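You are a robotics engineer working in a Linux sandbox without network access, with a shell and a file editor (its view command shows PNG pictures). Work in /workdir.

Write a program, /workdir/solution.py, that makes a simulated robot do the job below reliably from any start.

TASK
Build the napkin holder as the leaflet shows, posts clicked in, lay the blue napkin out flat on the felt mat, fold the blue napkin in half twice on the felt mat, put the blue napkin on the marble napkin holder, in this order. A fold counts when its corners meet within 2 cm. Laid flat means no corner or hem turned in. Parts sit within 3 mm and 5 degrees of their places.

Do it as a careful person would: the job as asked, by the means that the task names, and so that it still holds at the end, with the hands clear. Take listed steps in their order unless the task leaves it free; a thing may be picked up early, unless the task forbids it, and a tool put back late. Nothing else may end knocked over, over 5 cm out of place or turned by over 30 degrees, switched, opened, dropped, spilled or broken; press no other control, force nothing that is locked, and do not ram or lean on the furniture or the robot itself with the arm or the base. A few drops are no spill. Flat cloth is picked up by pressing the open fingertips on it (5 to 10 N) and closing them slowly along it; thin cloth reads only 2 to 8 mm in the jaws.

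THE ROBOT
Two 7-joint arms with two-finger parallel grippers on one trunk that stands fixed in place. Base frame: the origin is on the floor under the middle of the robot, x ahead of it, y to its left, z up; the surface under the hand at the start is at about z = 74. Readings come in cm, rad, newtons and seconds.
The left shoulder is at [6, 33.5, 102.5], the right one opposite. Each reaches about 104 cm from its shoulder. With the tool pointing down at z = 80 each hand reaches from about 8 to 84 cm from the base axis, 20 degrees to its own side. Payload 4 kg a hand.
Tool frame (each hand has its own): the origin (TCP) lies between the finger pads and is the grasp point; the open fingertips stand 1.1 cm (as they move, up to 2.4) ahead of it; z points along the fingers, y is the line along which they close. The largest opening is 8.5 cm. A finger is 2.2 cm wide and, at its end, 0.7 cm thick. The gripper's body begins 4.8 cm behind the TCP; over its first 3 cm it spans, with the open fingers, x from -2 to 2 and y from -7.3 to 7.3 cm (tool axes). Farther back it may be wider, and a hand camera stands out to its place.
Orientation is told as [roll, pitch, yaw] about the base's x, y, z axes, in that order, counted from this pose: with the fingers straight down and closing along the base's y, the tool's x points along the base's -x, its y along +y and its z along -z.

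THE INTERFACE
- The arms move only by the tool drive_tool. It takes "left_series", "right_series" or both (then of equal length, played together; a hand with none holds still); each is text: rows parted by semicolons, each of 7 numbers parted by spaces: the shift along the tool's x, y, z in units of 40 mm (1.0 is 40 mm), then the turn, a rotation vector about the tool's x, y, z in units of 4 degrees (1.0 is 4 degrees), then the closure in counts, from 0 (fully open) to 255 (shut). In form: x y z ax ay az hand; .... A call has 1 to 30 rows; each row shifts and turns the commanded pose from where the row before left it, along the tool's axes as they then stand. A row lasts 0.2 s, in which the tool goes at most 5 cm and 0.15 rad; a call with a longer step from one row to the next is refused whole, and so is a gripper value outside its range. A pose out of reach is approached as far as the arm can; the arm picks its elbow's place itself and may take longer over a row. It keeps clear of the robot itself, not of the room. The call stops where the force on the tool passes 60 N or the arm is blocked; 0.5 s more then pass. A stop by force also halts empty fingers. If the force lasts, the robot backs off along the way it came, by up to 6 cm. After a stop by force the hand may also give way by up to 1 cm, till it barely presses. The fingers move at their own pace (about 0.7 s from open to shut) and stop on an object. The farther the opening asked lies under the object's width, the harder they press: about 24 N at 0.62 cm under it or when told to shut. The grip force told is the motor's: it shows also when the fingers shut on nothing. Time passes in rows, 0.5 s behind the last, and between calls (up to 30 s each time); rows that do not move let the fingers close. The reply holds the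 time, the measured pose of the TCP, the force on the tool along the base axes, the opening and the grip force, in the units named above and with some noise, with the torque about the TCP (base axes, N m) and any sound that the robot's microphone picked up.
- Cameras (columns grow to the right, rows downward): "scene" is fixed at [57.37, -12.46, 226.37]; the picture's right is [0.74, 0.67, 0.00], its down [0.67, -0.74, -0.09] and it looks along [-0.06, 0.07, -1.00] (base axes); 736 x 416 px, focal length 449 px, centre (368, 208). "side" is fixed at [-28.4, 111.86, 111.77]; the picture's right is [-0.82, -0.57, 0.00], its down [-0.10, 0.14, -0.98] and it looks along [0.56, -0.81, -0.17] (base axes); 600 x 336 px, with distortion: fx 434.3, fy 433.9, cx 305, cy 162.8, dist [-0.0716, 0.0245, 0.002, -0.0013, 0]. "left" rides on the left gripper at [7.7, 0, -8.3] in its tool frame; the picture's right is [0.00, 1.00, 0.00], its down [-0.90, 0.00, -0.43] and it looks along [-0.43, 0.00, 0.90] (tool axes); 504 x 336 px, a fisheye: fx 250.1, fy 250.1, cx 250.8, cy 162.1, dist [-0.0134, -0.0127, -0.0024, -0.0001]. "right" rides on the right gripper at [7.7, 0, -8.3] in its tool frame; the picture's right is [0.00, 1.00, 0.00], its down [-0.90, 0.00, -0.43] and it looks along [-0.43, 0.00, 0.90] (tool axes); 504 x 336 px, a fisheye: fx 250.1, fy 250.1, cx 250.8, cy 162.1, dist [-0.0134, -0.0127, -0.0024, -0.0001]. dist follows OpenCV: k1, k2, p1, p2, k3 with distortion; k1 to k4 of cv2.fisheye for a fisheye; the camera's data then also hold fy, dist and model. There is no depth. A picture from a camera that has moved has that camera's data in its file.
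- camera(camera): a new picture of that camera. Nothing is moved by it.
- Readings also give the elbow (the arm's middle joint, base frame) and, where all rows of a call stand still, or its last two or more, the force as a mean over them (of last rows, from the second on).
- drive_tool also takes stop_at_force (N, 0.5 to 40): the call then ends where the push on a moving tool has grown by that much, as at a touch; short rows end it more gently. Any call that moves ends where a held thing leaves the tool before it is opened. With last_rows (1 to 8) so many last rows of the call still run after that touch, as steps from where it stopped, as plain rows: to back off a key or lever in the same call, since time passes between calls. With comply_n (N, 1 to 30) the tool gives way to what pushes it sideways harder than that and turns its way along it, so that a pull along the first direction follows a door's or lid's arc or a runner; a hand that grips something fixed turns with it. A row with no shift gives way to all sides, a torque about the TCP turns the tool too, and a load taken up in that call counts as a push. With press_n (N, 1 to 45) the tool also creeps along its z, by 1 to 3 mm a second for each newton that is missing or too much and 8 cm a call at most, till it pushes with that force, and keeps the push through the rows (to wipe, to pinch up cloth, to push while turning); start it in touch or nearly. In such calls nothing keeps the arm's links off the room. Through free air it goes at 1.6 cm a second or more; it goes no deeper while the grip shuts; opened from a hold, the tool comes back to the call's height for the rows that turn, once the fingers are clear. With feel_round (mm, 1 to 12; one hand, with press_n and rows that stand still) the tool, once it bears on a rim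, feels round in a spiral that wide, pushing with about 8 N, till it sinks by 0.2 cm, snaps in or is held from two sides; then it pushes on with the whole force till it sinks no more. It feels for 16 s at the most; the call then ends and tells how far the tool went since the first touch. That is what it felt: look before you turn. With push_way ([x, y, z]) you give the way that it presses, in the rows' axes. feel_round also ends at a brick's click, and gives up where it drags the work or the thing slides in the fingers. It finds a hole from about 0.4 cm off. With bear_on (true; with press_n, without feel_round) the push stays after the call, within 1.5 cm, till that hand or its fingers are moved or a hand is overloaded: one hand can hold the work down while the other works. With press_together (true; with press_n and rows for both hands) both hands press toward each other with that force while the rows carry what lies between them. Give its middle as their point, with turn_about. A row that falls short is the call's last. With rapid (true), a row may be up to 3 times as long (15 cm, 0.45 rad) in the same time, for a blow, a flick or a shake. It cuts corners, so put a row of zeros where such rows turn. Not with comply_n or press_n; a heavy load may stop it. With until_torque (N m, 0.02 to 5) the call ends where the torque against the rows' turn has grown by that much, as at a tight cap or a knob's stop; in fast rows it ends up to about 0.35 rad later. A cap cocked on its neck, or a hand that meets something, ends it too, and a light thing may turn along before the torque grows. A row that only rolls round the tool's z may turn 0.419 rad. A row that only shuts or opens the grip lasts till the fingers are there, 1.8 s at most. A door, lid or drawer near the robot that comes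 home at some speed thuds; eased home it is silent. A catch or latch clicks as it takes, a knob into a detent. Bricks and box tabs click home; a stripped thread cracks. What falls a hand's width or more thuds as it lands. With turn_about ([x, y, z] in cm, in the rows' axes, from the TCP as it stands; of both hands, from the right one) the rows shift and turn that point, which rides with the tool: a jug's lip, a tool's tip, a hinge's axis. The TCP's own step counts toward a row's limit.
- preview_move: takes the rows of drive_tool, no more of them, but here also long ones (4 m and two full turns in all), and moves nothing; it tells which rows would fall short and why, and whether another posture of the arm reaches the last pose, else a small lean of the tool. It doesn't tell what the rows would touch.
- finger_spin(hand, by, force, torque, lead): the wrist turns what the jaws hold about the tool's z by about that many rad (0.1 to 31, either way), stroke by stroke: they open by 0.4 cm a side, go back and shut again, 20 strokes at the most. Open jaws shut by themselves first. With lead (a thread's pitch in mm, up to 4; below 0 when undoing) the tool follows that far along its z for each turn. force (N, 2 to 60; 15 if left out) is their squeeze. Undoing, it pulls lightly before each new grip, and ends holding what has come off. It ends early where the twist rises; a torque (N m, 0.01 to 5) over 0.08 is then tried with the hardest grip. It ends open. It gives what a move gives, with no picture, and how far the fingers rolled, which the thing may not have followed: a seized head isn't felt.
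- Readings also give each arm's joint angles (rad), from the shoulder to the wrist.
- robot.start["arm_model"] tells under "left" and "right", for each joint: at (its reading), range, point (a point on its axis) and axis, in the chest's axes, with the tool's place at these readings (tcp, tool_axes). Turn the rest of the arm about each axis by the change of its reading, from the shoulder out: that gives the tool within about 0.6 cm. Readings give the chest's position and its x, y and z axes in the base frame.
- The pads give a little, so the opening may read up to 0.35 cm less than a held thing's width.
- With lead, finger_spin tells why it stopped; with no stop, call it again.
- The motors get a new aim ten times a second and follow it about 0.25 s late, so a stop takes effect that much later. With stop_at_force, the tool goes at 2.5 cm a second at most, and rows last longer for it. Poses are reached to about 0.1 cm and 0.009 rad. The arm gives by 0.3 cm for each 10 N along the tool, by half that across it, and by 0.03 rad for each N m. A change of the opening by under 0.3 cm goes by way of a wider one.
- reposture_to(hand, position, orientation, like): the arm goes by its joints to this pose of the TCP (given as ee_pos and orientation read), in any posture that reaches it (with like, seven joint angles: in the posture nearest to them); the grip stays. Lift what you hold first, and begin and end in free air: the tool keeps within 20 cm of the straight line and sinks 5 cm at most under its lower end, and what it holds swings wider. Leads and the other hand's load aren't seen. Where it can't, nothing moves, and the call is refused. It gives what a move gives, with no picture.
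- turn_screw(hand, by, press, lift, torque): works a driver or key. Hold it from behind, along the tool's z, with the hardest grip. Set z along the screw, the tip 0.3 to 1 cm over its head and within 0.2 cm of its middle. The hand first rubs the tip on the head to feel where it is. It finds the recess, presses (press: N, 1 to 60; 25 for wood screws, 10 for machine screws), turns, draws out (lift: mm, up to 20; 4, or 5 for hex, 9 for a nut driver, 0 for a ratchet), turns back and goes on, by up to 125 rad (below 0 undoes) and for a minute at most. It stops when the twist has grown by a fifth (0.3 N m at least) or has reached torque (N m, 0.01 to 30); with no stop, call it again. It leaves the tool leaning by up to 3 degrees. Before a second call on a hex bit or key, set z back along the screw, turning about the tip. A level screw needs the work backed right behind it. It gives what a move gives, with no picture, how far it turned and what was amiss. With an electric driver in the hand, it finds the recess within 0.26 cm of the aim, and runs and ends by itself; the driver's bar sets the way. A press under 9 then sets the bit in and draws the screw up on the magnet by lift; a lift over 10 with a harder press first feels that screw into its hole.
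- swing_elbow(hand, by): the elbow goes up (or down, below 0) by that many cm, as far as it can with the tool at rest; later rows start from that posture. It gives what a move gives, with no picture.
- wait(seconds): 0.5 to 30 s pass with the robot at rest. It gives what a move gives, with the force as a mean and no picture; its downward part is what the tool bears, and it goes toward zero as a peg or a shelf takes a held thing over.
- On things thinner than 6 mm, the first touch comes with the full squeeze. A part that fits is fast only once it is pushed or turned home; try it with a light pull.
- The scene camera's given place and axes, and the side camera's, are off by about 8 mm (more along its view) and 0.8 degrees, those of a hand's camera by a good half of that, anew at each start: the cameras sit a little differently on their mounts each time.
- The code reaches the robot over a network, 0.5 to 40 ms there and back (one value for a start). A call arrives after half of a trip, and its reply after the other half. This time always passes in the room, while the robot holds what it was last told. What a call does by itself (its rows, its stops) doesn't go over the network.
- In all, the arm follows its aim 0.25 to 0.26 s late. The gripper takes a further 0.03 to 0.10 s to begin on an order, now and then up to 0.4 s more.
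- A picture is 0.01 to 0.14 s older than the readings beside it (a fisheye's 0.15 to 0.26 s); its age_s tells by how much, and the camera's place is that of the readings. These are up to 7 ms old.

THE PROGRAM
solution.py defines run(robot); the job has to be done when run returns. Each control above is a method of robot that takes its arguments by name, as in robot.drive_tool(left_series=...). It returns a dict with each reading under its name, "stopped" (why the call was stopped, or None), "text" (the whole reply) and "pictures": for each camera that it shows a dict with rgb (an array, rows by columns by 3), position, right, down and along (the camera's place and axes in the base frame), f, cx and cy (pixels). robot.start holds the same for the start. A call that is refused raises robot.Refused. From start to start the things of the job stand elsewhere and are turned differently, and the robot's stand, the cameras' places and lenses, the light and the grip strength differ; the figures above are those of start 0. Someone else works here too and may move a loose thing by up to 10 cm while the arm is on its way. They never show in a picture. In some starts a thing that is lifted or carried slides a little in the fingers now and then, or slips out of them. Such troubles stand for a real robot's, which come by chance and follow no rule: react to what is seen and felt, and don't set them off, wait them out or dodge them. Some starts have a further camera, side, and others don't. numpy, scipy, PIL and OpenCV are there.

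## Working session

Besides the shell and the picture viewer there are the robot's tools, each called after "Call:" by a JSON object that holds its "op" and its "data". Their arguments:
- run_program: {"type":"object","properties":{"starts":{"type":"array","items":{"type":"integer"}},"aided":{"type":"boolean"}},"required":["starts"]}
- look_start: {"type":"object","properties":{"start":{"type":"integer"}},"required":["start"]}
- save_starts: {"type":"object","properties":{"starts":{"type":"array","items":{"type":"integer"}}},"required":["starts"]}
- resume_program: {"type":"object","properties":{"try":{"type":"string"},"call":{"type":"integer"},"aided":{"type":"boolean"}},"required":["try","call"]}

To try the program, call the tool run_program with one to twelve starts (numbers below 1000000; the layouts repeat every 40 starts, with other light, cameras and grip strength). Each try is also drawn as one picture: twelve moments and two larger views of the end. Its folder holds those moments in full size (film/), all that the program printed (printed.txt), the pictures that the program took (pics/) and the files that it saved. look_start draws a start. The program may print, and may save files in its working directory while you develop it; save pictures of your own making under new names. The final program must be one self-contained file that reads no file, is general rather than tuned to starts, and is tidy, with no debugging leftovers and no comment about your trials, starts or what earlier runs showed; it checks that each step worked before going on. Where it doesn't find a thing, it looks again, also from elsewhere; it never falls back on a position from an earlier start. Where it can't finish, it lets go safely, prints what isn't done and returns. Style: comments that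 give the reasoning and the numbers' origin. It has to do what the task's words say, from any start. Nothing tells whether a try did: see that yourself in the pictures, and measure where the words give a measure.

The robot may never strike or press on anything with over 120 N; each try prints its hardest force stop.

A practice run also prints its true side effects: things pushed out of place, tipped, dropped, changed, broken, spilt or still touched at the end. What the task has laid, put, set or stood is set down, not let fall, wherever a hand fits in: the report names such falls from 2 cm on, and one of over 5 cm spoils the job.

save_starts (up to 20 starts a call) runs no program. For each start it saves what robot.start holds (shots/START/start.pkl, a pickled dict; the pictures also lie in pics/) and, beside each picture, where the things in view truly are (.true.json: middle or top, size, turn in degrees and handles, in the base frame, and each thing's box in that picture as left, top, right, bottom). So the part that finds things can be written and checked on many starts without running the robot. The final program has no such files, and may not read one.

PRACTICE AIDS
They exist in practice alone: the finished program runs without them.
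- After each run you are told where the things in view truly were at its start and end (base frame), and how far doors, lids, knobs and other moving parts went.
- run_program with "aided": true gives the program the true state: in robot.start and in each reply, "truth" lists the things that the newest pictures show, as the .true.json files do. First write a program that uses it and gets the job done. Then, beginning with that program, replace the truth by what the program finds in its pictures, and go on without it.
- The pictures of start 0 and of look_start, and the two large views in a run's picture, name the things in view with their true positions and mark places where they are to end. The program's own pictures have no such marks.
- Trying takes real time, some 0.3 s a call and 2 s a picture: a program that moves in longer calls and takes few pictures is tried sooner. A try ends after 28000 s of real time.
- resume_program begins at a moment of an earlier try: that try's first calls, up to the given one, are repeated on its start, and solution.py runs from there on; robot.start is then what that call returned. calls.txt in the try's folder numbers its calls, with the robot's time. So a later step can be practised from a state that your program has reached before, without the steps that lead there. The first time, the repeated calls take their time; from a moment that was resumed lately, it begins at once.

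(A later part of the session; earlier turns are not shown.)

```bash
cd /workdir; mkdir -p src; cat > src/10_head.py <<'EOF'
"""Build the napkin holder, lay the napkin flat, fold it twice and put it on the holder.

Lengths are in cm and angles in rad, in the robot's base frame, unless a name says otherwise.
"""
import math

import cv2
import numpy as np
from scipy import ndimage
from scipy.optimize import least_squares
from scipy.spatial.transform import Rotation

HANDS = ("left", "right")
UP = np.array([0.0, 0.0, 1.0])
DEG = math.pi / 180

TABLE_Z = 74.0
MAT_Z = 74.5


class Failed(Exception):
    """A step cannot be finished."""


def unit(v):
    v = np.asarray(v, float)
    return v / max(np.linalg.norm(v), 1e-9)


def norm(v):
    return float(np.linalg.norm(v))


def wrap(angle, period=2 * math.pi):
    return (angle + period / 2) % period - period / 2


def heading(v):
    return math.atan2(v[1], v[0])


def way(angle):
    return np.array([math.cos(angle), math.sin(angle)])


def left_of(v):
    return np.array([-v[1], v[0]])


def at(xy, z):
    return np.array([xy[0], xy[1], z], float)


def turn(vector):
    return Rotation.from_rotvec(vector).as_matrix()


def turn_between(a, b):
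    """The rotation vector, in base axes, that takes orientation a to b."""
    return Rotation.from_matrix(b @ a.T).as_rotvec()

EOF
cat > src/20_motion.py <<'EOF'

# ---------------------------------------------------------------------------------------------
# Motion
# ---------------------------------------------------------------------------------------------

FINGERS_DOWN = np.diag([-1.0, 1.0, -1.0])
SHOULDER = {"left": np.array([6.0, 33.5, 102.5]), "right": np.array([6.0, -33.5, 102.5])}
UPPER_ARM, FOREARM, HAND_LENGTH = 42.1, 31.5, 31.0  # from the joint points of arm_model
ROW_SHIFT, ROW_TURN, ROW_ROLL = 4.0, 0.14, 0.3  # a little under what a row may do


def tool(side, lean=0.0, toward=None):
    """Tool axes with the fingers down and the camera on the side that has the heading `side`.

    The fingers then lean by `lean` toward the heading `toward`. By default that is the camera's
    side, which keeps the closing line level.
    """
    axes = turn(UP * (side - math.pi)) @ FINGERS_DOWN
    return turn(-at(left_of(way(side if toward is None else toward)), 0) * lean) @ axes


def arm_shape(hand, position, axes):
    """Shoulder-to-wrist distance, wrist bend and wrist twist of the arm with its elbow up.

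    The twist is 0 with the camera opposite the elbow; the last joint ends at +-175 degrees of it.
    """
    line = position - HAND_LENGTH * axes[:, 2] - SHOULDER[hand]
    stretch = norm(line)
    along = line / stretch
    span = min(stretch, UPPER_ARM + FOREARM - 0.1)
    foot = (UPPER_ARM ** 2 - FOREARM ** 2 + span ** 2) / (2 * span)
    elbow = along * foot + unit(UP - along * along[2]) * math.sqrt(max(UPPER_ARM ** 2 - foot ** 2, 0))
    forearm = axes.T @ unit(along * span - elbow)
    return stretch, math.acos(np.clip(forearm[2], -1, 1)), math.atan2(forearm[1], forearm[0])


def strain(hand, position, axes):
    """How far a pose lies outside the range in which the arm moves freely; 0 inside it."""
    stretch, bend, twist = arm_shape(hand, position, axes)
    return (max(0, stretch - 70.0) + max(0, 29.0 - stretch)
            + max(0, bend - 106 * DEG) * 20 + max(0, 20 * DEG - bend) * 20
            + max(0, abs(twist) - 155 * DEG) * 20)


def outward(hand, position):
    return heading(np.asarray(position[:2]) - SHOULDER[hand][:2])


def grip_for(opening):
    """Closure counts for an opening in cm (measured with empty fingers)."""
    return int(round(np.interp(opening, [0.0, 0.4, 1.8, 4.52, 8.5], [255, 240, 200, 120, 0])))


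class Arms:
    """Drives the hands to poses given in the base frame."""

    def __init__(self, robot):
        self.robot = robot
        self.state = robot.start
        self.aim = {hand: self.pose(hand) for hand in HANDS}
        self.grip = {hand: grip_for(self.opening(hand)) if self.opening(hand) > 1.6 else 255 for hand in HANDS}

    def pose(self, hand):
        axes = Rotation.from_euler("xyz", self.state[hand + "_orientation"]).as_matrix() @ FINGERS_DOWN
        return np.array(self.state[hand + "_ee_pos"], float), axes

    def position(self, hand):
        return self.pose(hand)[0]

    def opening(self, hand):
        return self.state[hand + "_opening"]

    def force(self, hand):
        return np.array(self.state[hand + "_ft_force"], float)

    def play(self, paths, **options):
        """Run rows through the poses {hand: [(position, axes, grip), ...]}; True if not stopped."""
        series = {}
        for hand, path in paths.items():
            position, axes = self.aim[hand]
            series[hand] = []
            for new_position, new_axes, grip in path:
                shift = axes.T @ (new_position - position) / 4.0
                spin = axes.T @ turn_between(axes, new_axes) / (4 * DEG)
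                series[hand].append(" ".join("%.4f" % v for v in (*shift, *spin)) + " %d" % grip)
                position, axes = new_position, new_axes
        count = len(next(iter(series.values())))
        for first in range(0, count, 30):
            last = min(first + 30, count)
            self.state = self.robot.drive_tool(
                **{hand + "_series": ";".join(rows[first:last]) for hand, rows in series.items()}, **options)
            for hand, path in paths.items():
                self.aim[hand], self.grip[hand] = path[last - 1][:2], path[last - 1][2]
            # The robot keeps its commanded pose from call to call, but moves it at a stop, while
            # it presses and where a row falls short; the measured pose is then the best guess.
            moved = self.state["stopped"] or "press_n" in options or "out of reach" in self.state["text"]
            for hand in paths:
                position, axes = self.pose(hand)
                if moved or norm(position - self.aim[hand][0]) > 1.5:
                    self.aim[hand] = (position, axes)
            if self.state["stopped"]:
                return False
        return True

    def line(self, hand, start, goal):
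        """A pose as a function of 0..1 on a straight way, and its length, swing and roll.

        The hand rolls the way round that keeps the last joint off its ends.
        """
        (p, a), (q, b) = start, goal
        cross = np.cross(a[:, 2], b[:, 2])
        swing = unit(cross) * math.atan2(norm(cross), a[:, 2] @ b[:, 2])
        rest = (turn(swing) @ a).T @ b
        roll = math.atan2(rest[1, 0], rest[0, 0])

        def pose(s, roll):
            return p + (q - p) * s, turn(swing * s) @ a @ turn(UP * roll * s)

        def wound(roll):
            twist = np.unwrap([arm_shape(hand, *pose(s, roll))[2] for s in np.linspace(0, 1, 17)])
            if start is self.aim[hand]:
                joint = self.state[hand + "_joint angles"][6] * (1 if hand == "right" else -1)
                twist += 2 * math.pi * round((joint - twist[0]) / (2 * math.pi))
            return max(abs(twist[-1]), 175 * DEG) + 0.01 * abs(roll)

        if abs(roll) > 0.1:
            roll = min(roll, roll - math.copysign(2 * math.pi, roll), key=wound)
        return (lambda s: pose(s, roll)), norm(q - p), norm(swing), abs(roll)

    def move(self, goals, speed=20.0, rest=0, **options):
        """Move straight to {hand: (position, axes[, grip])}; a list of such goals is a way through them.

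        None keeps a value. The speed is in cm/s; `rest` rows that stand still are added.
        """
        goals = goals if isinstance(goals, list) else [goals]
        paths = {hand: [] for hand in goals[0]}
        poses = {hand: self.aim[hand] for hand in paths}
        grips = {hand: self.grip[hand] for hand in paths}
        for goal in goals:
            lines, count = {}, 1
            for hand, (position, axes, *grip) in goal.items():
                end = (poses[hand][0] if position is None else np.array(position, float),
                       poses[hand][1] if axes is None else axes)
                lines[hand], length, swing, roll = self.line(hand, poses[hand], end)
                rows = max(length / min(speed * 0.2, ROW_SHIFT), math.hypot(swing, roll) / ROW_TURN)
                count = max(count, math.ceil(rows - 1e-6))
                poses[hand], grips[hand] = end, grip[0] if grip else grips[hand]
            for hand, pose in lines.items():
                paths[hand] += [(*pose(k / count), grips[hand]) for k in range(1, count + 1)]
        return self.play({hand: path + path[-1:] * rest for hand, path in paths.items()}, **options)

    def go(self, hand, position=None, axes=None, grip=None, **options):
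        return self.move({hand: (position, axes) if grip is None else (position, axes, grip)}, **options)

    def shift(self, hand, by, **options):
        return self.go(hand, self.aim[hand][0] + by, **options)

    def settle(self, hand, position, axes, within=0.04, within_turn=0.003):
        """Go to a pose and take out the 1 mm and half degree that the joints' play leaves."""
        self.go(hand, position, axes, speed=10, rest=1)
        for _ in range(4):
            now, now_axes = self.pose(hand)
            error, twist = position - now, turn_between(now_axes, axes)
            if norm(error[:2]) < within and norm(twist) < within_turn:
                break
            aim, aim_axes = self.aim[hand]
            self.go(hand, aim + error, turn(twist) @ aim_axes, rest=1)

    def raise_elbow(self, hand):
        self.state = self.robot.swing_elbow(hand=hand, by=20)
        self.aim[hand] = self.pose(hand)

    def wait(self, seconds):
        self.state = self.robot.wait(seconds=seconds)

EOF
cat > dev/spy.py <<'EOF'

# ---- development only ----
import time, pickle, json
class Spy:
    def __init__(s, robot):
        s.r=robot; s.start=robot.start; s.Refused=robot.Refused; s.f=open('log.txt','w'); s.n=0; s.pics=[]; s.truth=robot.start.get('truth'); s.t0=time.time(); s.state=robot.start
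        global SPY; SPY=s
    def note(s,*a):
        s.f.write('## '+' '.join(str(np.round(x,2).tolist()) if isinstance(x,np.ndarray) else ('%.2f'%x if isinstance(x,float) else str(x)) for x in a)+'\n'); s.f.flush()
    def __getattr__(s, name):
        fn=getattr(s.r,name)
        def call(**kw):
            t=time.time(); s.n+=1
            try: r=fn(**kw)
            except s.Refused as e:
                s.note('REFUSED',name,e); raise
            if 'truth' in r: s.truth=r['truth']
            if name=='camera':
                p=dict(r['pictures'][kw['camera']]); p.pop('rgb')
                s.pics.append(dict(n=s.n,cam=kw['camera'],pic=p,state={k:v for k,v in s.state.items() if k not in('pictures','text','truth','arm_model')},truth=r.get('truth'),rgb=cv2.imencode('.png',r['pictures'][kw['camera']]['rgb'])[1]))
                nap=[t for t in r.get('truth',[]) if t['name']=='blue napkin']
                s.f.write('%d pic#%d %s %s\n'%(s.n,len(s.pics)-1,kw['camera'],(nap[0]['own_corners'],nap[0]['lies_open']) if nap else ''))
            elif 'clock' in r:
                s.state=r
                hs=[h for h in HANDS if h+'_series' in kw or kw.get('hand')==h] or HANDS
                o={k:v for k,v in kw.items() if 'series' not in k and k!='hand'}
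                extra=[l for l in r['text'].split('\n') if not l.startswith(('clock','left_','right_','chest','left joints','right joints'))]
                s.f.write('%d %.1f (%.0f) %s %s'%(s.n,r['clock'],time.time()-s.t0,name[:5],o or ''))
                for h in hs:
                    q=r[h+'_joint angles']
                    s.f.write(' | %s %s %s F%s o%.2f/%.0f e%.0f,%.0f q%.1f,%.1f,%.1f'%(h[0].upper(),r[h+'_ee_pos'],np.round(np.degrees(r[h+'_orientation']),1).tolist(),r[h+'_ft_force'],r[h+'_opening'],r[h+'_grasp_force'],r[h+'_elbow'][1],r[h+'_elbow'][2],q[4],q[5],q[6]))
                s.f.write(' '+' / '.join(extra)+'\n')
            s.f.flush()
            return r
        return call
    def things(s,name): return [t for t in s.truth if t['name']==name]
    def done(s):
        pickle.dump(s.pics,open('pics.pkl','wb'))
def note(*a): SPY.note(*a)
def run(robot):
    s=Spy(robot)
    try: main(s)
    except Exception:
        import traceback; s.note(traceback.format_exc()); print(traceback.format_exc()[-600:])
    finally: s.done()
EOF
cat > dev/e1.py <<'EOF'
def main(robot):
    A=Arms(robot); H='right'
    def look(c=H): return robot.camera(camera=c)
    look('scene')
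    hx,hy,_=robot.things('marble napkin holder')[0]['top']
    posts=sorted([t['centre'] for t in robot.things('brass post')],key=lambda c:-c[1])
    S=tool(math.pi/2)
    p=A.position(H); home=np.array([48,-18,104.]); 
    A.go(H,home,turn(UP*(outward(H,home)-outward(H,p)))@A.pose(H)[1])
    A.go(H,home,S); A.raise_elbow(H); look()
    socks=[(11.75,11.75),(11.75,-11.75),(-11.75,-11.75),(-11.75,11.75)]
    for i,(c,s) in enumerate(zip(posts,socks)):
        s=np.array(s)+(hx,hy)
        A.go(H,at(c,88),S,grip_for(3.2)); look()
        A.settle(H,at(c,84.5),S); look()
        A.go(H,at(c,78.9+(0.8 if i==3 else 0)),S,speed=8); 
        A.go(H,grip=255,rest=2); look()
        A.shift(H,UP*7,speed=8); look()
        off=np.array([[0,0],[0,.25],[.3,-.2],[0,0]][i])
        A.go(H,at(s,87),S); A.settle(H,at(s+off,82.2+(0.8 if i==3 else 0)),S); look()
        A.shift(H,-UP*3.5,speed=2,stop_at_force=5); look()
        if i in (1,2): A.go(H,rest=4,press_n=20,feel_round=4)
        else: A.go(H,rest=8,press_n=20)
        A.go(H,rest=8,press_n=35); look()
        A.go(H,grip=grip_for(3.2),rest=2); A.shift(H,UP*10); look()
        note([t for t in robot.things('brass post')])
    look('scene')
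    for side in (-1,1):
        look('scene')
        r=sorted([t for t in robot.things('brass rail') if t['centre'][2]<76],key=lambda t:t['centre'][1])[0]
        a=wrap(r['yaw']*DEG,math.pi); c=np.array(r['centre'][:2])+way(a)*3.5
        A.go(H,at(c,92),tool(a),grip_for(3.2)); look(); look('scene')
        r=sorted([t for t in robot.things('brass rail') if t['centre'][2]<76],key=lambda t:norm(np.array(t['centre'][:2])-c+way(a)*3.5))[0]
        a=wrap(r['yaw']*DEG,math.pi); c=np.array(r['centre'][:2])+way(a)*3.5
        A.go(H,at(c,81),tool(a)); A.settle(H,at(c,79),tool(a)); look()
        A.go(H,at(c,77.05),speed=6); A.go(H,grip=255,rest=2); look()
        A.shift(H,UP*12,speed=10); look()
        g=np.array([hx+3.5,hy+side*11.75])
        A.go(H,at(g,89),tool(0)); A.settle(H,at(g,86.4),tool(0)); look()
        A.shift(H,-UP*3,speed=2,stop_at_force=5); look()
        A.go(H,rest=5,press_n=12); look()
        A.go(H,grip=grip_for(3.2),rest=2); A.shift(H,UP*8); look()
        note(robot.things('brass rail'))
EOF
cat src/10_head.py src/20_motion.py dev/spy.py dev/e1.py > solution.py; python3 -c "
exec(open('solution.py').read())
for h,p,y in [('right',[48.58,-24.94,97.96],-90),('right',[60.18,-46.63,88],-90),('right',[48.4,-25,98],0),('left',[43.6,14.6,107.6],0)]:
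    print(arm_shape(h,np.array(p),tool((y+180)*DEG)))
print(tool(0,0.5).round(2))
"
```

```text
(50.85726693403804, 1.146113352216224, 1.3724073598844615)
(58.13879341713242, 1.0770284224634212, 1.8085530141126283)
(50.71745261741761, 1.145222893867507, 2.943743579031776)
(55.445288348064345, 1.4255073818275854, -2.675819649277125)
[[ 0.88  0.    0.48]
 [ 0.   -1.    0.  ]
 [ 0.48  0.   -0.88]]
```

Call:
{"op": "run_program", "data": {"starts": [0,17], "aided": true}}

```text
start 0: the program ran to its end; ended at 194 s after 177 calls; force stops 0; side effects: none; picture: runs/006_start0/film.png
truly, at the start (base frame, cm): brass rail middle [53.5, -14.9, 75.0], turned -4.0 degrees; brass rail middle [48.0, -5.3, 75.0], turned 11.0 degrees; brass post middle [70.0, -22.7, 78.3], turned 89.0 degrees; brass post middle [69.9, -28.2, 78.3], turned 89.0 degrees; brass post middle [69.8, -33.7, 78.3], turned 89.0 degrees; brass post middle [69.7, -39.2, 78.3], turned 89.0 degrees; blue napkin middle [52.0, 38.9, 76.4], its own corners [[44.2, 41.0, 74.7], [50.4, 28.2, 74.6], [50.4, 40.1, 80.2], [48.5, 51.8, 74.1]], 20% lying open; felt mat top [52.8, 2.0, 74.5], turned -90.0 degrees; marble napkin holder top [48.5, -35.0, 75.5], turned -90.0 degrees; napkin holder middle [48.5, -35.0, 75.4], turned -90.0 degrees; post block middle [69.9, -30.9, 74.8], turned -1.0 degrees; napkin holder leaflet middle [84.1, -31.0, 87.3], turned -90.0 degrees
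truly, at the end (base frame, cm): brass rail middle [48.2, -46.9, 82.3], turned -1.0 degrees; brass rail middle [48.6, -23.5, 82.3], turned -1.0 degrees; brass post middle [60.2, -23.7, 79.5], turned 88.0 degrees; brass post middle [59.8, -47.1, 79.5], turned 87.0 degrees; brass post middle [36.4, -46.7, 79.5], turned 88.0 degrees; brass post middle [36.8, -23.3, 79.5], turned 75.0 degrees; blue napkin middle [52.0, 38.9, 76.4], its own corners [[44.2, 41.0, 74.7], [50.4, 28.2, 74.6], [50.4, 40.1, 80.2], [48.5, 51.8, 74.1]], 20% lying open; felt mat top [52.8, 2.0, 74.5], turned -90.0 degrees; marble napkin holder top [48.3, -35.2, 75.5], turned -91.0 degrees; napkin holder middle [48.3, -35.2, 75.4], turned -91.0 degrees; post block middle [69.7, -30.9, 74.8], turned -1.0 degrees; napkin holder leaflet middle [84.1, -31.0, 87.3], turned -90.0 degrees

start 17: the program ran to its end; ended at 207 s after 175 calls; force stops 0; side effects: none; picture: runs/006_start17/film.png
truly, at the start (base frame, cm): brass rail middle [59.5, -26.3, 75.0], turned 4.0 degrees; brass rail middle [59.3, -10.6, 75.0], turned 57.0 degrees; brass post middle [75.8, -41.8, 78.3], turned 100.0 degrees; brass post middle [76.8, -47.3, 78.3], turned 100.0 degrees; brass post middle [77.7, -52.7, 78.3], turned 100.0 degrees; brass post middle [78.6, -58.1, 78.3], turned 100.0 degrees; blue napkin middle [69.3, 23.6, 76.4], its own corners [[63.0, 25.0, 74.1], [69.6, 13.1, 74.3], [65.1, 26.5, 78.8], [68.6, 37.8, 74.1]], 17% lying open; felt mat top [62.8, -13.0, 74.5], turned -90.0 degrees; marble napkin holder top [58.5, -50.0, 75.5], turned -90.0 degrees; napkin holder middle [58.5, -50.0, 75.4], turned -90.0 degrees
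truly, at the end (base frame, cm): brass rail middle [58.9, -63.2, 80.1], turned 7.0 degrees; brass rail middle [58.7, -38.6, 80.3], turned 2.0 degrees; brass post middle [70.2, -38.3, 79.5], turned 102.0 degrees; brass post middle [70.2, -61.7, 79.5], turned 101.0 degrees; brass post middle [77.7, -52.6, 78.3], turned 100.0 degrees; brass post middle [78.6, -58.1, 78.3], turned 100.0 degrees; blue napkin middle [69.3, 23.6, 76.4], its own corners [[63.0, 25.0, 74.1], [69.6, 13.1, 74.3], [65.1, 26.5, 78.8], [68.6, 37.8, 74.1]], 17% lying open; felt mat top [62.8, -13.0, 74.5], turned -90.0 degrees; marble napkin holder top [58.5, -50.0, 75.5], turned -90.0 degrees; napkin holder middle [58.5, -50.0, 75.4], turned -90.0 degrees; post block middle [77.3, -50.0, 74.8], turned 10.0 degrees; napkin holder leaflet middle [94.2, -46.2, 87.3], turned -87.0 degrees
```

```bash
cd /workdir; d=$(ls -d runs/*_start0 | tail -1); grep -v "pic#" $d/log.txt | cut -c1-330
```

```text
2 0.8 (2) drive  | R [47.85, -17.98, 103.96] [0.0, 0.0, 3.1] F[0.3, -0.1, 0.3] o8.52/0 e-39,140 q0.4,1.4,2.5 
3 3.7 (4) drive  | R [48.0, -18.02, 104.02] [-0.1, -0.2, -90.0] F[0.0, -0.4, -0.1] o8.52/0 e-34,141 q0.2,1.4,1.0 
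4 5.0 (5) swing {'by': 20} | R [47.95, -18.0, 103.99] [0.0, -0.1, -89.9] F[0.8, -0.1, 0.4] o8.52/0 e-32,141 q0.1,1.3,1.1 right hand out of reach, approached as far as the arm can: row 1
6 7.0 (8) drive  | R [70.16, -22.62, 87.96] [0.0, 0.2, -89.9] F[-0.1, 0.3, 0.3] o3.15/0 e-31,126 q0.2,1.3,1.3 
8 8.2 (9) drive  | R [70.01, -22.62, 84.44] [0.0, 0.1, -89.9] F[0.5, -0.5, 0.6] o3.15/0 e-31,125 q0.2,1.2,1.3 
9 9.1 (10) drive  | R [70.09, -22.69, 84.53] [0.0, 0.2, -89.9] F[0.0, 0.2, 0.2] o3.15/0 e-31,125 q0.2,1.2,1.3 
10 10.0 (11) drive  | R [69.94, -22.68, 84.49] [0.0, 0.1, -89.9] F[0.7, -0.4, -0.9] o3.15/0 e-31,125 q0.2,1.2,1.3 
11 10.9 (11) drive  | R [69.99, -22.73, 84.49] [0.0, 0.1, -90.4] F[0.6, -0.2, 1.0] o3.15/0 e-31,126 q0.2,1.2,1.3 
12 11.8 (12) drive  | R [69.99, -22.72, 84.48] [0.0, -0.6, -89.9] F[-0.2, 0.2, -0.1] o3.15/0 e-31,125 q0.2,1.3,1.3 
14 13.2 (14) drive  | R [70.05, -22.65, 78.9] [0.1, 0.1, -89.9] F[0.1, -0.4, 0.4] o3.15/0 e-31,123 q0.2,1.1,1.3 
15 14.5 (15) drive  | R [70.06, -22.65, 78.91] [0.1, 0.1, -89.9] F[-0.5, -0.8, 0.1] o1.35/23 e-31,123 q0.2,1.1,1.3 
17 16.0 (17) drive  | R [69.96, -22.62, 85.89] [0.1, 0.2, -89.9] F[1.0, -0.2, 0.2] o1.35/24 e-31,126 q0.2,1.3,1.3 
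19 17.9 (20) drive  | R [60.36, -23.15, 86.99] [0.1, 0.1, -89.9] F[-0.2, -0.3, 0.0] o1.35/24 e-33,133 q0.2,1.1,1.3 
20 20.0 (22) drive  | R [60.31, -23.12, 82.18] [0.1, 0.1, -89.9] F[0.1, 0.6, -0.9] o1.35/24 e-32,132 q0.2,0.9,1.2 
21 20.9 (23) drive  | R [60.27, -23.25, 82.24] [0.2, 0.1, -89.9] F[1.4, -0.6, -0.2] o1.35/24 e-32,132 q0.2,0.9,1.2 
22 21.9 (24) drive  | R [60.25, -23.3, 82.18] [-0.3, -0.2, -90.4] F[0.7, -0.5, 0.1] o1.35/24 e-32,132 q0.2,0.9,1.2 
23 22.8 (25) drive  | R [60.28, -23.22, 82.24] [0.1, 0.1, -89.9] F[0.0, 0.4, -1.3] o1.35/24 e-32,131 q0.2,0.9,1.2 
24 23.7 (26) drive  | R [60.25, -23.26, 82.23] [0.2, 0.1, -89.9] F[-0.5, -0.1, -0.1] o1.35/24 e-33,132 q0.2,0.9,1.2 
26 25.8 (29) drive {'stop_at_force': 5} | R [60.2, -23.24, 80.04] [0.1, 0.1, -89.9] F[0.7, 0.1, 0.0] o1.35/24 e-32,131 q0.2,0.9,1.2 heard: snap / stopped in row 8 (right hand): the force on the tool changed by as much as was asked; the commanded pose now lies on the row's line, as far along as the tool got
28 28.1 (32) drive {'press_n': 20} | R [60.19, -23.24, 79.93] [0.2, 0.1, -89.9] F[-6.7, -0.2, 20.0] o1.35/24 e-32,131 q0.2,0.9,1.2 
29 30.5 (34) drive {'press_n': 35} | R [60.2, -23.18, 79.22] [0.2, 0.1, -89.9] F[-9.7, -1.5, 33.8] o1.35/24 e-32,131 q0.2,0.9,1.2 
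31 32.2 (36) drive  | R [60.23, -23.2, 79.12] [0.1, 0.2, -89.9] F[0.3, 0.1, -1.0] o3.25/0 e-32,130 q0.2,0.9,1.2 heard: pop
32 33.5 (37) drive  | R [60.13, -23.28, 87.18] [0.1, 0.2, -89.9] F[0.4, 0.7, 0.6] o3.25/0 e-32,134 q0.2,1.0,1.3 
## [{'name': 'brass post', 'centre': [60.2, -23.3, 79.4], 'size': [1.4, 1.4, 7.5], 'yaw': 89.0, 'tilt': 0, 'foot_top_z': [75.7, 83.2]}, {'name': 'brass post', 'centre': [69.9, -28.2, 78.3], 'size': [1.4, 1.4, 7.5], 'yaw': 89.0, 'tilt': 0, 'foot_top_z': [74.6, 82.1]}, {'name': 'brass post', 'centre': [69.8, -33.7, 78.3], 'size': 
34 34.6 (39) drive  | R [69.99, -28.18, 87.89] [-0.3, -0.1, -89.9] F[0.3, 0.2, -0.7] o3.25/0 e-34,127 q0.2,1.3,1.4 
36 35.8 (41) drive  | R [70.04, -28.14, 84.43] [-0.2, -0.2, -89.9] F[0.8, 0.0, 0.8] o3.25/0 e-34,125 q0.2,1.2,1.4 
37 36.7 (41) drive  | R [69.83, -28.18, 84.57] [0.1, 0.0, -90.2] F[0.1, 0.1, 0.2] o3.25/0 e-34,126 q0.2,1.2,1.4 
38 37.6 (42) drive  | R [69.91, -28.27, 84.41] [0.1, 0.0, -90.2] F[-0.1, 0.7, 0.2] o3.25/0 e-34,126 q0.2,1.2,1.4 
39 38.5 (42) drive  | R [69.87, -28.18, 84.51] [0.1, 0.0, -89.7] F[-0.8, 0.2, -0.1] o3.25/0 e-34,126 q0.2,1.2,1.4 
40 39.5 (43) drive  | R [69.95, -28.23, 84.55] [-0.3, 0.4, -90.2] F[0.1, -0.3, -0.5] o3.25/0 e-34,126 q0.2,1.2,1.4 
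42 40.8 (45) drive  | R [69.9, -28.18, 78.83] [-0.3, -0.3, -90.2] F[0.4, 0.5, 0.7] o3.25/0 e-34,124 q0.2,1.1,1.4 
43 42.3 (46) drive  | R [69.9, -28.19, 78.85] [-0.3, -0.3, -90.2] F[-0.3, -0.1, 0.5] o1.36/24 e-34,124 q0.2,1.1,1.4 
45 43.9 (49) drive  | R [69.93, -28.17, 85.91] [-0.3, -0.3, -90.2] F[-0.5, 0.2, 0.0] o1.36/24 e-34,126 q0.2,1.3,1.4 
47 45.6 (51) drive  | R [60.28, -46.66, 87.25] [-0.1, 0.0, -90.0] F[0.5, 1.1, -0.3] o1.36/24 e-44,133 q0.2,1.1,1.7 
48 46.9 (52) drive  | R [60.31, -46.49, 82.22] [-0.1, -0.1, -90.0] F[0.6, -0.3, -0.5] o1.36/24 e-45,131 q0.2,1.0,1.7 
49 47.9 (53) drive  | R [60.25, -46.46, 82.22] [-0.1, -0.1, -90.1] F[0.2, 0.2, -0.7] o1.36/24 e-45,131 q0.2,1.0,1.6 
50 48.8 (53) drive  | R [60.16, -46.56, 82.18] [-0.1, -0.1, -90.1] F[0.0, 0.1, -1.0] o1.36/24 e-45,131 q0.2,1.0,1.7 
51 49.7 (54) drive  | R [60.31, -46.43, 82.2] [0.1, 0.1, -89.7] F[-0.5, -0.5, -1.3] o1.36/23 e-45,131 q0.2,1.0,1.7 
52 50.6 (55) drive  | R [60.26, -46.51, 82.18] [0.1, 0.1, -90.2] F[0.3, -0.5, 0.0] o1.36/24 e-45,131 q0.2,1.0,1.7 
54 52.7 (58) drive {'stop_at_force': 5} | R [60.22, -46.69, 79.96] [0.0, -0.2, -90.2] F[-1.0, -2.6, -1.2] o1.36/24 e-45,130 q0.2,0.9,1.6 heard: snap / stopped in row 8 (right hand): the force on the tool changed by as much as was asked; the commanded pose now lies on the row's line, as far along as the tool got
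56 69.9 (76) drive {'press_n': 20, 'feel_round': 4} | R [59.8, -47.06, 79.89] [-0.5, 0.2, -90.8] F[-5.3, -8.7, 7.3] o1.36/24 e-46,130 q0.2,0.9,1.6 the right tool went since the first touch: [-0.4, -0.38, -0.09]
57 72.2 (78) drive {'press_n': 35} | R [59.83, -46.88, 79.23] [-0.3, -0.1, -90.9] F[-14.4, -3.8, 33.7] o1.36/24 e-46,130 q0.2,0.9,1.6 
59 74.4 (81) drive  | R [59.83, -46.86, 79.23] [-0.2, 0.0, -90.9] F[-0.4, 0.1, -0.2] o3.23/0 e-45,130 q0.2,0.9,1.6 
60 75.5 (81) drive  | R [60.04, -46.41, 87.21] [-0.7, 0.6, -90.8] F[-0.5, -0.5, -0.5] o3.23/0 e-45,133 q0.2,1.1,1.7 
## [{'name': 'brass post', 'centre': [60.2, -23.7, 79.4], 'size': [1.4, 1.4, 7.5], 'yaw': 88.0, 'tilt': 0, 'foot_top_z': [75.7, 83.2]}, {'name': 'brass post', 'centre': [59.8, -47.1, 79.5], 'size': [1.4, 1.4, 7.5], 'yaw': 87.0, 'tilt': 0, 'foot_top_z': [75.7, 83.2]}, {'name': 'brass post', 'centre': [69.8, -33.7, 78.3], 'size': 
62 77.9 (83) drive  | R [69.66, -33.81, 87.97] [-0.1, -0.1, -89.9] F[-0.2, -0.1, 0.0] o3.23/0 e-37,127 q0.2,1.3,1.5 
64 79.8 (85) drive  | R [69.76, -33.74, 84.47] [-0.1, -0.1, -89.9] F[-1.2, 0.0, 0.3] o3.23/0 e-37,126 q0.2,1.2,1.5 
65 80.7 (85) drive  | R [69.76, -33.75, 84.47] [-0.1, -0.1, -89.9] F[-0.3, 0.1, -0.5] o3.23/0 e-37,126 q0.2,1.2,1.5 
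66 81.6 (86) drive  | R [69.75, -33.62, 84.48] [0.3, 0.2, -89.9] F[0.0, 0.1, 0.0] o3.23/0 e-38,126 q0.2,1.2,1.5 
67 82.5 (87) drive  | R [69.87, -33.7, 84.5] [0.0, -0.1, -90.4] F[0.1, 0.3, -0.2] o3.23/0 e-37,126 q0.2,1.2,1.5 
68 83.5 (87) drive  | R [69.73, -33.72, 84.5] [0.0, -0.1, -89.9] F[0.8, -0.3, -0.1] o3.23/0 e-38,126 q0.2,1.2,1.5 
70 84.8 (88) drive  | R [69.69, -33.74, 78.76] [-0.1, -0.2, -89.9] F[-0.5, -0.2, 0.4] o3.23/0 e-38,124 q0.2,1.1,1.4 
71 86.3 (90) drive  | R [69.71, -33.78, 78.89] [0.0, -0.2, -89.9] F[0.8, -0.1, 1.2] o1.36/24 e-38,124 q0.2,1.1,1.4 
73 87.9 (92) drive  | R [69.71, -33.74, 85.8] [-0.1, -0.1, -89.9] F[0.2, -0.9, -2.1] o1.36/24 e-38,127 q0.2,1.2,1.5 
75 90.3 (94) drive  | R [36.72, -46.78, 87.11] [0.0, -0.1, -89.9] F[0.1, 0.2, -0.8] o1.36/24 e-43,142 q0.2,0.7,1.8 
76 91.6 (95) drive  | R [36.99, -47.04, 82.13] [-0.1, -0.1, -89.9] F[0.4, 0.6, -0.6] o1.36/24 e-45,140 q0.3,0.5,1.7 
77 92.5 (96) drive  | R [37.06, -46.99, 82.24] [-0.1, -0.2, -89.9] F[0.3, -0.3, -0.4] o1.36/24 e-45,140 q0.3,0.5,1.7 
78 93.4 (97) drive  | R [37.04, -46.94, 82.19] [0.3, 0.2, -89.9] F[0.0, 0.8, -0.1] o1.36/24 e-45,140 q0.2,0.5,1.7 
79 94.3 (98) drive  | R [37.04, -46.91, 82.15] [-0.1, -0.2, -90.4] F[-0.4, 0.8, -0.8] o1.36/23 e-44,140 q0.3,0.5,1.7 
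80 95.3 (98) drive  | R [37.09, -46.99, 82.26] [-0.1, -0.2, -89.9] F[1.2, 0.4, -0.4] o1.36/24 e-45,140 q0.3,0.5,1.7 
82 96.8 (101) drive {'stop_at_force': 5} | R [37.13, -46.91, 81.08] [-0.1, -0.2, -89.9] F[-0.4, -1.4, 1.8] o1.36/24 e-45,140 q0.3,0.5,1.7 stopped in row 5 (right hand): the force on the tool changed by as much as was asked; the commanded pose now lies on the row's line, as far along as the tool got
84 105.2 (110) drive {'press_n': 20, 'feel_round': 4} | R [36.39, -46.82, 79.96] [-0.3, -0.6, -89.8] F[-0.3, -0.6, -1.8] o1.36/24 e-45,139 q0.3,0.5,1.7 the right tool went since the first touch: [-0.7, 0.11, -1.11] / heard: snap / stopped in row 5 (right hand): it sank and bears again, or is held from two sides; the commanded po
85 107.5 (113) drive {'press_n': 35} | R [36.4, -46.84, 79.21] [-0.1, -0.7, -89.8] F[-6.1, 2.1, 33.2] o1.36/24 e-45,139 q0.3,0.4,1.7 
87 109.8 (116) drive  | R [36.43, -46.86, 79.32] [-0.1, -0.7, -89.8] F[-0.4, -0.1, 0.3] o3.27/0 e-45,139 q0.3,0.4,1.7 heard: pop
88 111.1 (117) drive  | R [36.46, -46.91, 87.82] [-0.3, -0.5, -89.8] F[0.5, -0.2, 0.7] o3.27/0 e-43,142 q0.2,0.7,1.8 
## [{'name': 'brass post', 'centre': [60.2, -23.7, 79.4], 'size': [1.4, 1.4, 7.5], 'yaw': 88.0, 'tilt': 0, 'foot_top_z': [75.7, 83.2]}, {'name': 'brass post', 'centre': [59.8, -47.1, 79.5], 'size': [1.4, 1.4, 7.5], 'yaw': 87.0, 'tilt': 0, 'foot_top_z': [75.7, 83.2]}, {'name': 'brass post', 'centre': [36.4, -46.7, 79.6], 'size': 
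90 113.4 (119) drive  | R [69.73, -39.16, 86.4] [-0.6, 0.0, -89.9] F[0.5, -0.6, 0.0] o3.27/0 e-41,126 q0.3,1.3,1.5 
92 114.4 (120) drive  | R [69.65, -39.29, 84.54] [0.4, 0.0, -89.9] F[0.3, 0.1, -0.4] o3.27/0 e-41,126 q0.3,1.2,1.5 
93 115.3 (121) drive  | R [69.72, -39.19, 84.55] [0.0, 0.4, -90.4] F[0.1, 0.1, 0.4] o3.27/0 e-41,126 q0.3,1.2,1.5 
94 116.2 (121) drive  | R [69.71, -39.18, 84.45] [0.0, -0.4, -89.9] F[-0.7, 0.4, 0.5] o3.27/0 e-41,126 q0.3,1.2,1.5 
95 117.1 (121) drive  | R [69.72, -39.21, 84.56] [-0.3, 0.0, -89.9] F[-0.8, 0.3, -0.3] o3.27/0 e-41,126 q0.3,1.2,1.5 
96 118.0 (122) drive  | R [69.71, -39.2, 84.45] [0.0, 0.4, -89.9] F[0.9, 0.1, 0.4] o3.27/0 e-42,125 q0.3,1.2,1.5 
98 119.3 (124) drive  | R [69.76, -39.19, 79.84] [0.3, 0.0, -89.9] F[-0.1, -0.9, 0.2] o3.27/0 e-42,124 q0.3,1.1,1.5 
99 120.8 (125) drive  | R [69.67, -39.27, 79.79] [0.2, 0.0, -89.9] F[-0.2, 0.3, 0.8] o1.35/24 e-41,124 q0.3,1.1,1.5 
101 122.4 (127) drive  | R [69.66, -39.23, 86.81] [0.2, 0.0, -89.9] F[-0.2, -0.6, -0.7] o1.30/24 e-41,127 q0.3,1.3,1.5 
103 125.7 (130) drive  | R [36.81, -23.25, 86.85] [0.2, 0.0, -89.9] F[-0.2, -0.2, -1.1] o1.30/24 e-34,142 q0.2,0.7,1.0 
104 126.8 (132) drive  | R [36.75, -23.37, 83.06] [0.2, -0.1, -89.9] F[-0.8, -2.9, 3.3] o1.30/24 e-33,141 q0.3,0.5,1.0 heard: snap
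105 127.8 (133) drive  | R [36.75, -23.37, 83.06] [0.1, -0.2, -90.0] F[-1.6, -5.5, 4.6] o1.30/24 e-33,141 q0.3,0.5,1.0 
106 128.7 (134) drive  | R [36.75, -23.37, 83.06] [0.1, 0.1, -90.1] F[-1.0, -7.5, 7.6] o1.30/24 e-33,141 q0.3,0.5,1.0 
107 129.6 (135) drive  | R [36.76, -23.37, 83.06] [0.0, 0.0, -90.1] F[-1.9, -9.6, 7.7] o1.30/24 e-33,141 q0.3,0.5,1.0 
108 130.5 (136) drive  | R [36.75, -23.36, 83.06] [0.1, -0.1, -90.2] F[-1.4, -11.8, 9.0] o1.30/24 e-33,141 q0.3,0.5,1.0 
110 131.6 (138) drive {'stop_at_force': 5} | R [36.75, -23.11, 82.73] [0.1, 0.1, -90.0] F[0.5, 0.7, 0.1] o1.30/24 e-33,141 q0.3,0.5,1.0 heard: pop / stopped in row 3 (right hand): the force on the tool changed by as much as was asked; the commanded pose now lies on the row's line, as far along as the tool got
112 134.0 (141) drive {'press_n': 20} | R [36.76, -23.06, 82.42] [0.2, 0.0, -89.9] F[-3.0, 1.6, 19.2] o1.30/23 e-33,140 q0.3,0.5,1.0 heard: snap
113 136.3 (144) drive {'press_n': 35} | R [36.78, -23.11, 79.21] [0.1, 0.0, -89.9] F[-4.0, 0.1, 20.1] o1.30/24 e-31,139 q0.3,0.4,0.9 
115 139.2 (148) drive  | R [36.7, -23.18, 79.22] [0.1, 0.0, -90.0] F[-0.4, 1.0, 0.5] o3.18/0 e-31,139 q0.3,0.4,0.9 heard: pop
116 140.5 (148) drive  | R [36.68, -23.18, 88.58] [0.2, 0.0, -90.0] F[-0.6, -1.0, -0.8] o3.18/0 e-34,143 q0.2,0.7,1.1 
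## [{'name': 'brass post', 'centre': [60.2, -23.7, 79.4], 'size': [1.4, 1.4, 7.5], 'yaw': 88.0, 'tilt': 0, 'foot_top_z': [75.7, 83.2]}, {'name': 'brass post', 'centre': [59.8, -47.1, 79.5], 'size': [1.4, 1.4, 7.5], 'yaw': 87.0, 'tilt': 0, 'foot_top_z': [75.7, 83.2]}, {'name': 'brass post', 'centre': [36.4, -46.7, 79.6], 'size': 
120 143.6 (152) drive  | R [56.95, -15.17, 91.15] [0.1, -0.3, 175.9] F[0.5, 0.6, -0.7] o3.18/0 e-25,136 q-0.0,1.1,-0.4 
123 144.7 (155) drive  | R [57.04, -15.28, 80.16] [0.1, -0.2, 176.0] F[-0.2, 0.2, 1.1] o3.18/0 e-23,131 q-0.0,0.9,-0.4 
124 145.7 (155) drive  | R [56.95, -15.24, 78.19] [0.1, -0.2, 176.0] F[-0.5, 0.0, 0.5] o3.18/0 e-23,130 q-0.0,0.8,-0.4 
125 146.6 (156) drive  | R [56.94, -15.21, 78.98] [-0.3, 0.2, 176.0] F[0.1, 0.1, -0.5] o3.18/0 e-23,131 q-0.0,0.8,-0.4 
126 147.5 (157) drive  | R [57.06, -15.15, 79.08] [0.1, -0.1, 176.0] F[0.6, 0.0, 0.2] o3.18/0 e-23,131 q-0.0,0.8,-0.4 
127 148.4 (157) drive  | R [57.04, -15.14, 78.98] [0.1, -0.2, 176.0] F[0.1, 0.2, -0.1] o3.18/0 e-23,131 q-0.0,0.8,-0.4 
128 149.3 (158) drive  | R [56.92, -15.06, 79.03] [0.0, 0.6, 176.0] F[0.1, 0.4, 0.4] o3.18/0 e-23,131 q-0.0,0.8,-0.4 
130 150.5 (159) drive  | R [56.92, -15.22, 76.83] [-0.1, 0.5, 176.1] F[-2.9, 1.2, 8.6] o3.25/0 e-23,130 q-0.0,0.8,-0.4 
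131 152.0 (161) drive  | R [57.05, -15.31, 76.96] [-0.1, 0.6, 175.8] F[-1.4, -0.6, 10.8] o0.79/24 e-23,130 q-0.0,0.8,-0.4 
133 153.8 (164) drive  | R [56.99, -15.25, 88.38] [0.0, 0.6, 176.1] F[-0.6, 0.8, -1.8] o0.79/24 e-25,135 q-0.0,1.0,-0.4 
135 155.9 (167) drive  | R [51.92, -46.86, 88.32] [0.1, 0.0, -180.0] F[-0.5, 0.5, -1.9] o0.79/24 e-40,138 q-0.0,0.9,0.3 
136 157.0 (168) drive  | R [51.87, -46.88, 85.65] [0.2, -0.1, 180.0] F[0.0, -0.2, -1.9] o0.79/24 e-40,137 q-0.0,0.9,0.3 
137 157.9 (169) drive  | R [52.05, -46.74, 86.45] [-0.1, 0.4, 180.0] F[-0.5, -0.4, -1.8] o0.79/24 e-40,137 q-0.0,0.9,0.3 
138 158.8 (169) drive  | R [51.91, -46.77, 86.33] [-0.2, -0.3, 179.9] F[-0.2, -0.9, -2.3] o0.79/24 e-40,137 q-0.0,0.9,0.3 
139 159.8 (170) drive  | R [52.11, -46.73, 86.45] [0.2, 0.2, 180.0] F[-0.3, 0.3, -2.1] o0.79/24 e-40,138 q-0.0,0.9,0.3 
140 160.7 (171) drive  | R [51.97, -46.73, 86.41] [-0.2, -0.1, 180.0] F[-0.3, 0.7, -2.6] o0.79/23 e-40,137 q-0.0,0.9,0.3 
142 162.3 (174) drive {'stop_at_force': 5} | R [51.89, -46.7, 85.25] [-0.1, -0.1, 180.0] F[-1.6, -1.4, -1.6] o0.79/24 e-40,137 q-0.0,0.9,0.3 heard: snap / stopped in row 5 (right hand): the force on the tool changed by as much as was asked; the commanded pose now lies on the row's line, as far along as the tool got
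144 164.1 (177) drive {'press_n': 12} | R [51.93, -46.9, 84.23] [0.0, -0.6, 179.6] F[-3.6, -1.3, 7.7] o0.79/24 e-40,136 q-0.0,0.8,0.3 
146 166.3 (180) drive  | R [51.93, -46.91, 84.24] [0.1, -0.6, 179.5] F[-0.5, -0.4, -0.1] o3.16/0 e-40,136 q-0.0,0.8,0.3 
147 167.3 (181) drive  | R [51.93, -46.75, 91.84] [-0.3, -0.1, -180.0] F[-0.1, -0.3, -0.3] o3.16/0 e-40,139 q-0.0,1.0,0.3 
## [{'name': 'brass rail', 'centre': [48.2, -46.9, 82.3], 'size': [25.2, 1.7, 1.0], 'yaw': -1.0, 'tilt': 0, 'foot_top_z': [81.8, 82.8]}, {'name': 'brass rail', 'centre': [48.0, -5.3, 75.0], 'size': [25.2, 1.7, 1.0], 'yaw': 11.0, 'tilt': 0, 'foot_top_z': [74.5, 75.5]}]
150 170.1 (184) drive  | R [50.93, -4.4, 91.63] [0.1, 0.4, -168.6] F[-0.6, 0.4, -0.9] o3.16/0 e-21,136 q0.1,1.1,-0.4 
153 171.3 (186) drive  | R [51.11, -4.57, 80.52] [0.0, 0.4, -168.5] F[0.3, -0.1, 0.4] o3.16/0 e-19,132 q0.1,0.8,-0.4 
154 172.2 (187) drive  | R [51.09, -4.53, 78.45] [-0.1, 0.5, -168.5] F[0.3, 0.1, 0.3] o3.16/0 e-18,131 q0.1,0.8,-0.4 
155 173.2 (187) drive  | R [51.49, -4.62, 79.01] [0.2, 0.0, -169.0] F[-0.8, -0.7, 0.9] o3.16/0 e-18,131 q0.1,0.8,-0.4 
156 174.1 (188) drive  | R [51.49, -4.62, 79.0] [0.2, 0.0, -169.0] F[0.6, 0.1, -0.4] o3.16/0 e-18,131 q0.1,0.8,-0.4 
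157 175.0 (188) drive  | R [51.43, -4.66, 79.02] [0.2, 0.0, -169.0] F[0.5, 0.2, 0.0] o3.16/0 e-18,131 q0.1,0.8,-0.4 
158 175.9 (189) drive  | R [51.35, -4.57, 79.01] [-0.2, -0.2, -169.0] F[0.0, 0.6, -0.2] o3.16/0 e-18,131 q0.1,0.8,-0.4 
160 177.1 (190) drive  | R [51.16, -4.48, 76.84] [-0.1, -0.1, -169.1] F[-1.9, 0.2, 5.3] o3.17/1 e-18,130 q0.1,0.8,-0.4 
161 178.8 (191) drive  | R [51.31, -4.67, 76.93] [-0.1, 0.1, -169.0] F[-0.4, -3.2, 8.6] o0.81/24 e-18,130 q0.1,0.8,-0.4 
163 180.6 (194) drive  | R [51.01, -4.51, 88.61] [-0.3, 0.1, -169.1] F[-0.5, -0.5, -2.0] o0.81/23 e-21,135 q0.1,1.0,-0.4 
165 182.9 (197) drive  | R [51.74, -22.99, 88.51] [0.1, 0.2, -179.4] F[-0.7, 0.8, -1.2] o0.81/24 e-29,138 q0.0,0.9,-0.2 
166 184.7 (198) drive  | R [51.7, -23.06, 85.91] [0.1, 0.4, -179.4] F[0.3, 0.8, -2.7] o0.81/24 e-29,138 q0.0,0.8,-0.2 
167 185.7 (199) drive  | R [52.04, -23.25, 86.42] [-0.3, 0.2, -179.9] F[-0.2, 0.3, -1.1] o0.81/24 e-29,138 q0.0,0.9,-0.2 
168 186.6 (199) drive  | R [52.03, -23.27, 86.38] [0.1, -0.1, 179.6] F[-0.8, 0.2, -2.2] o0.81/23 e-29,138 q0.0,0.9,-0.2 
169 187.5 (200) drive  | R [52.03, -23.27, 86.43] [0.1, 0.0, -179.9] F[0.2, 0.4, -1.4] o0.81/24 e-29,138 q0.0,0.9,-0.2 
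171 189.2 (203) drive {'stop_at_force': 5} | R [51.93, -23.36, 85.13] [0.1, 0.1, -180.0] F[-0.9, -1.0, -1.2] o0.81/24 e-29,137 q0.0,0.8,-0.2 heard: snap, snap / stopped in row 6 (right hand): the force on the tool changed by as much as was asked; the commanded pose now lies on the row's line, as far along as the tool got
173 190.9 (206) drive {'press_n': 12} | R [51.99, -23.51, 84.23] [0.4, -0.7, 179.6] F[-2.8, -3.7, 6.4] o0.81/24 e-29,137 q0.0,0.8,-0.2 
175 193.3 (209) drive  | R [51.99, -23.51, 84.23] [0.3, -0.7, 179.5] F[0.4, -0.8, 0.3] o3.14/0 e-29,137 q0.0,0.8,-0.2 
176 194.2 (209) drive  | R [51.87, -23.25, 91.89] [-0.1, 0.1, -180.0] F[-0.3, 0.2, 0.3] o3.14/0 e-30,139 q0.0,1.0,-0.2 
## [{'name': 'brass rail', 'centre': [48.2, -46.9, 82.3], 'size': [25.2, 1.7, 1.0], 'yaw': -1.0, 'tilt': 0, 'foot_top_z': [81.8, 82.8]}, {'name': 'brass rail', 'centre': [48.6, -23.5, 82.3], 'size': [25.2, 1.7, 1.0], 'yaw': -1.0, 'tilt': 0, 'foot_top_z': [81.8, 82.8]}]
```

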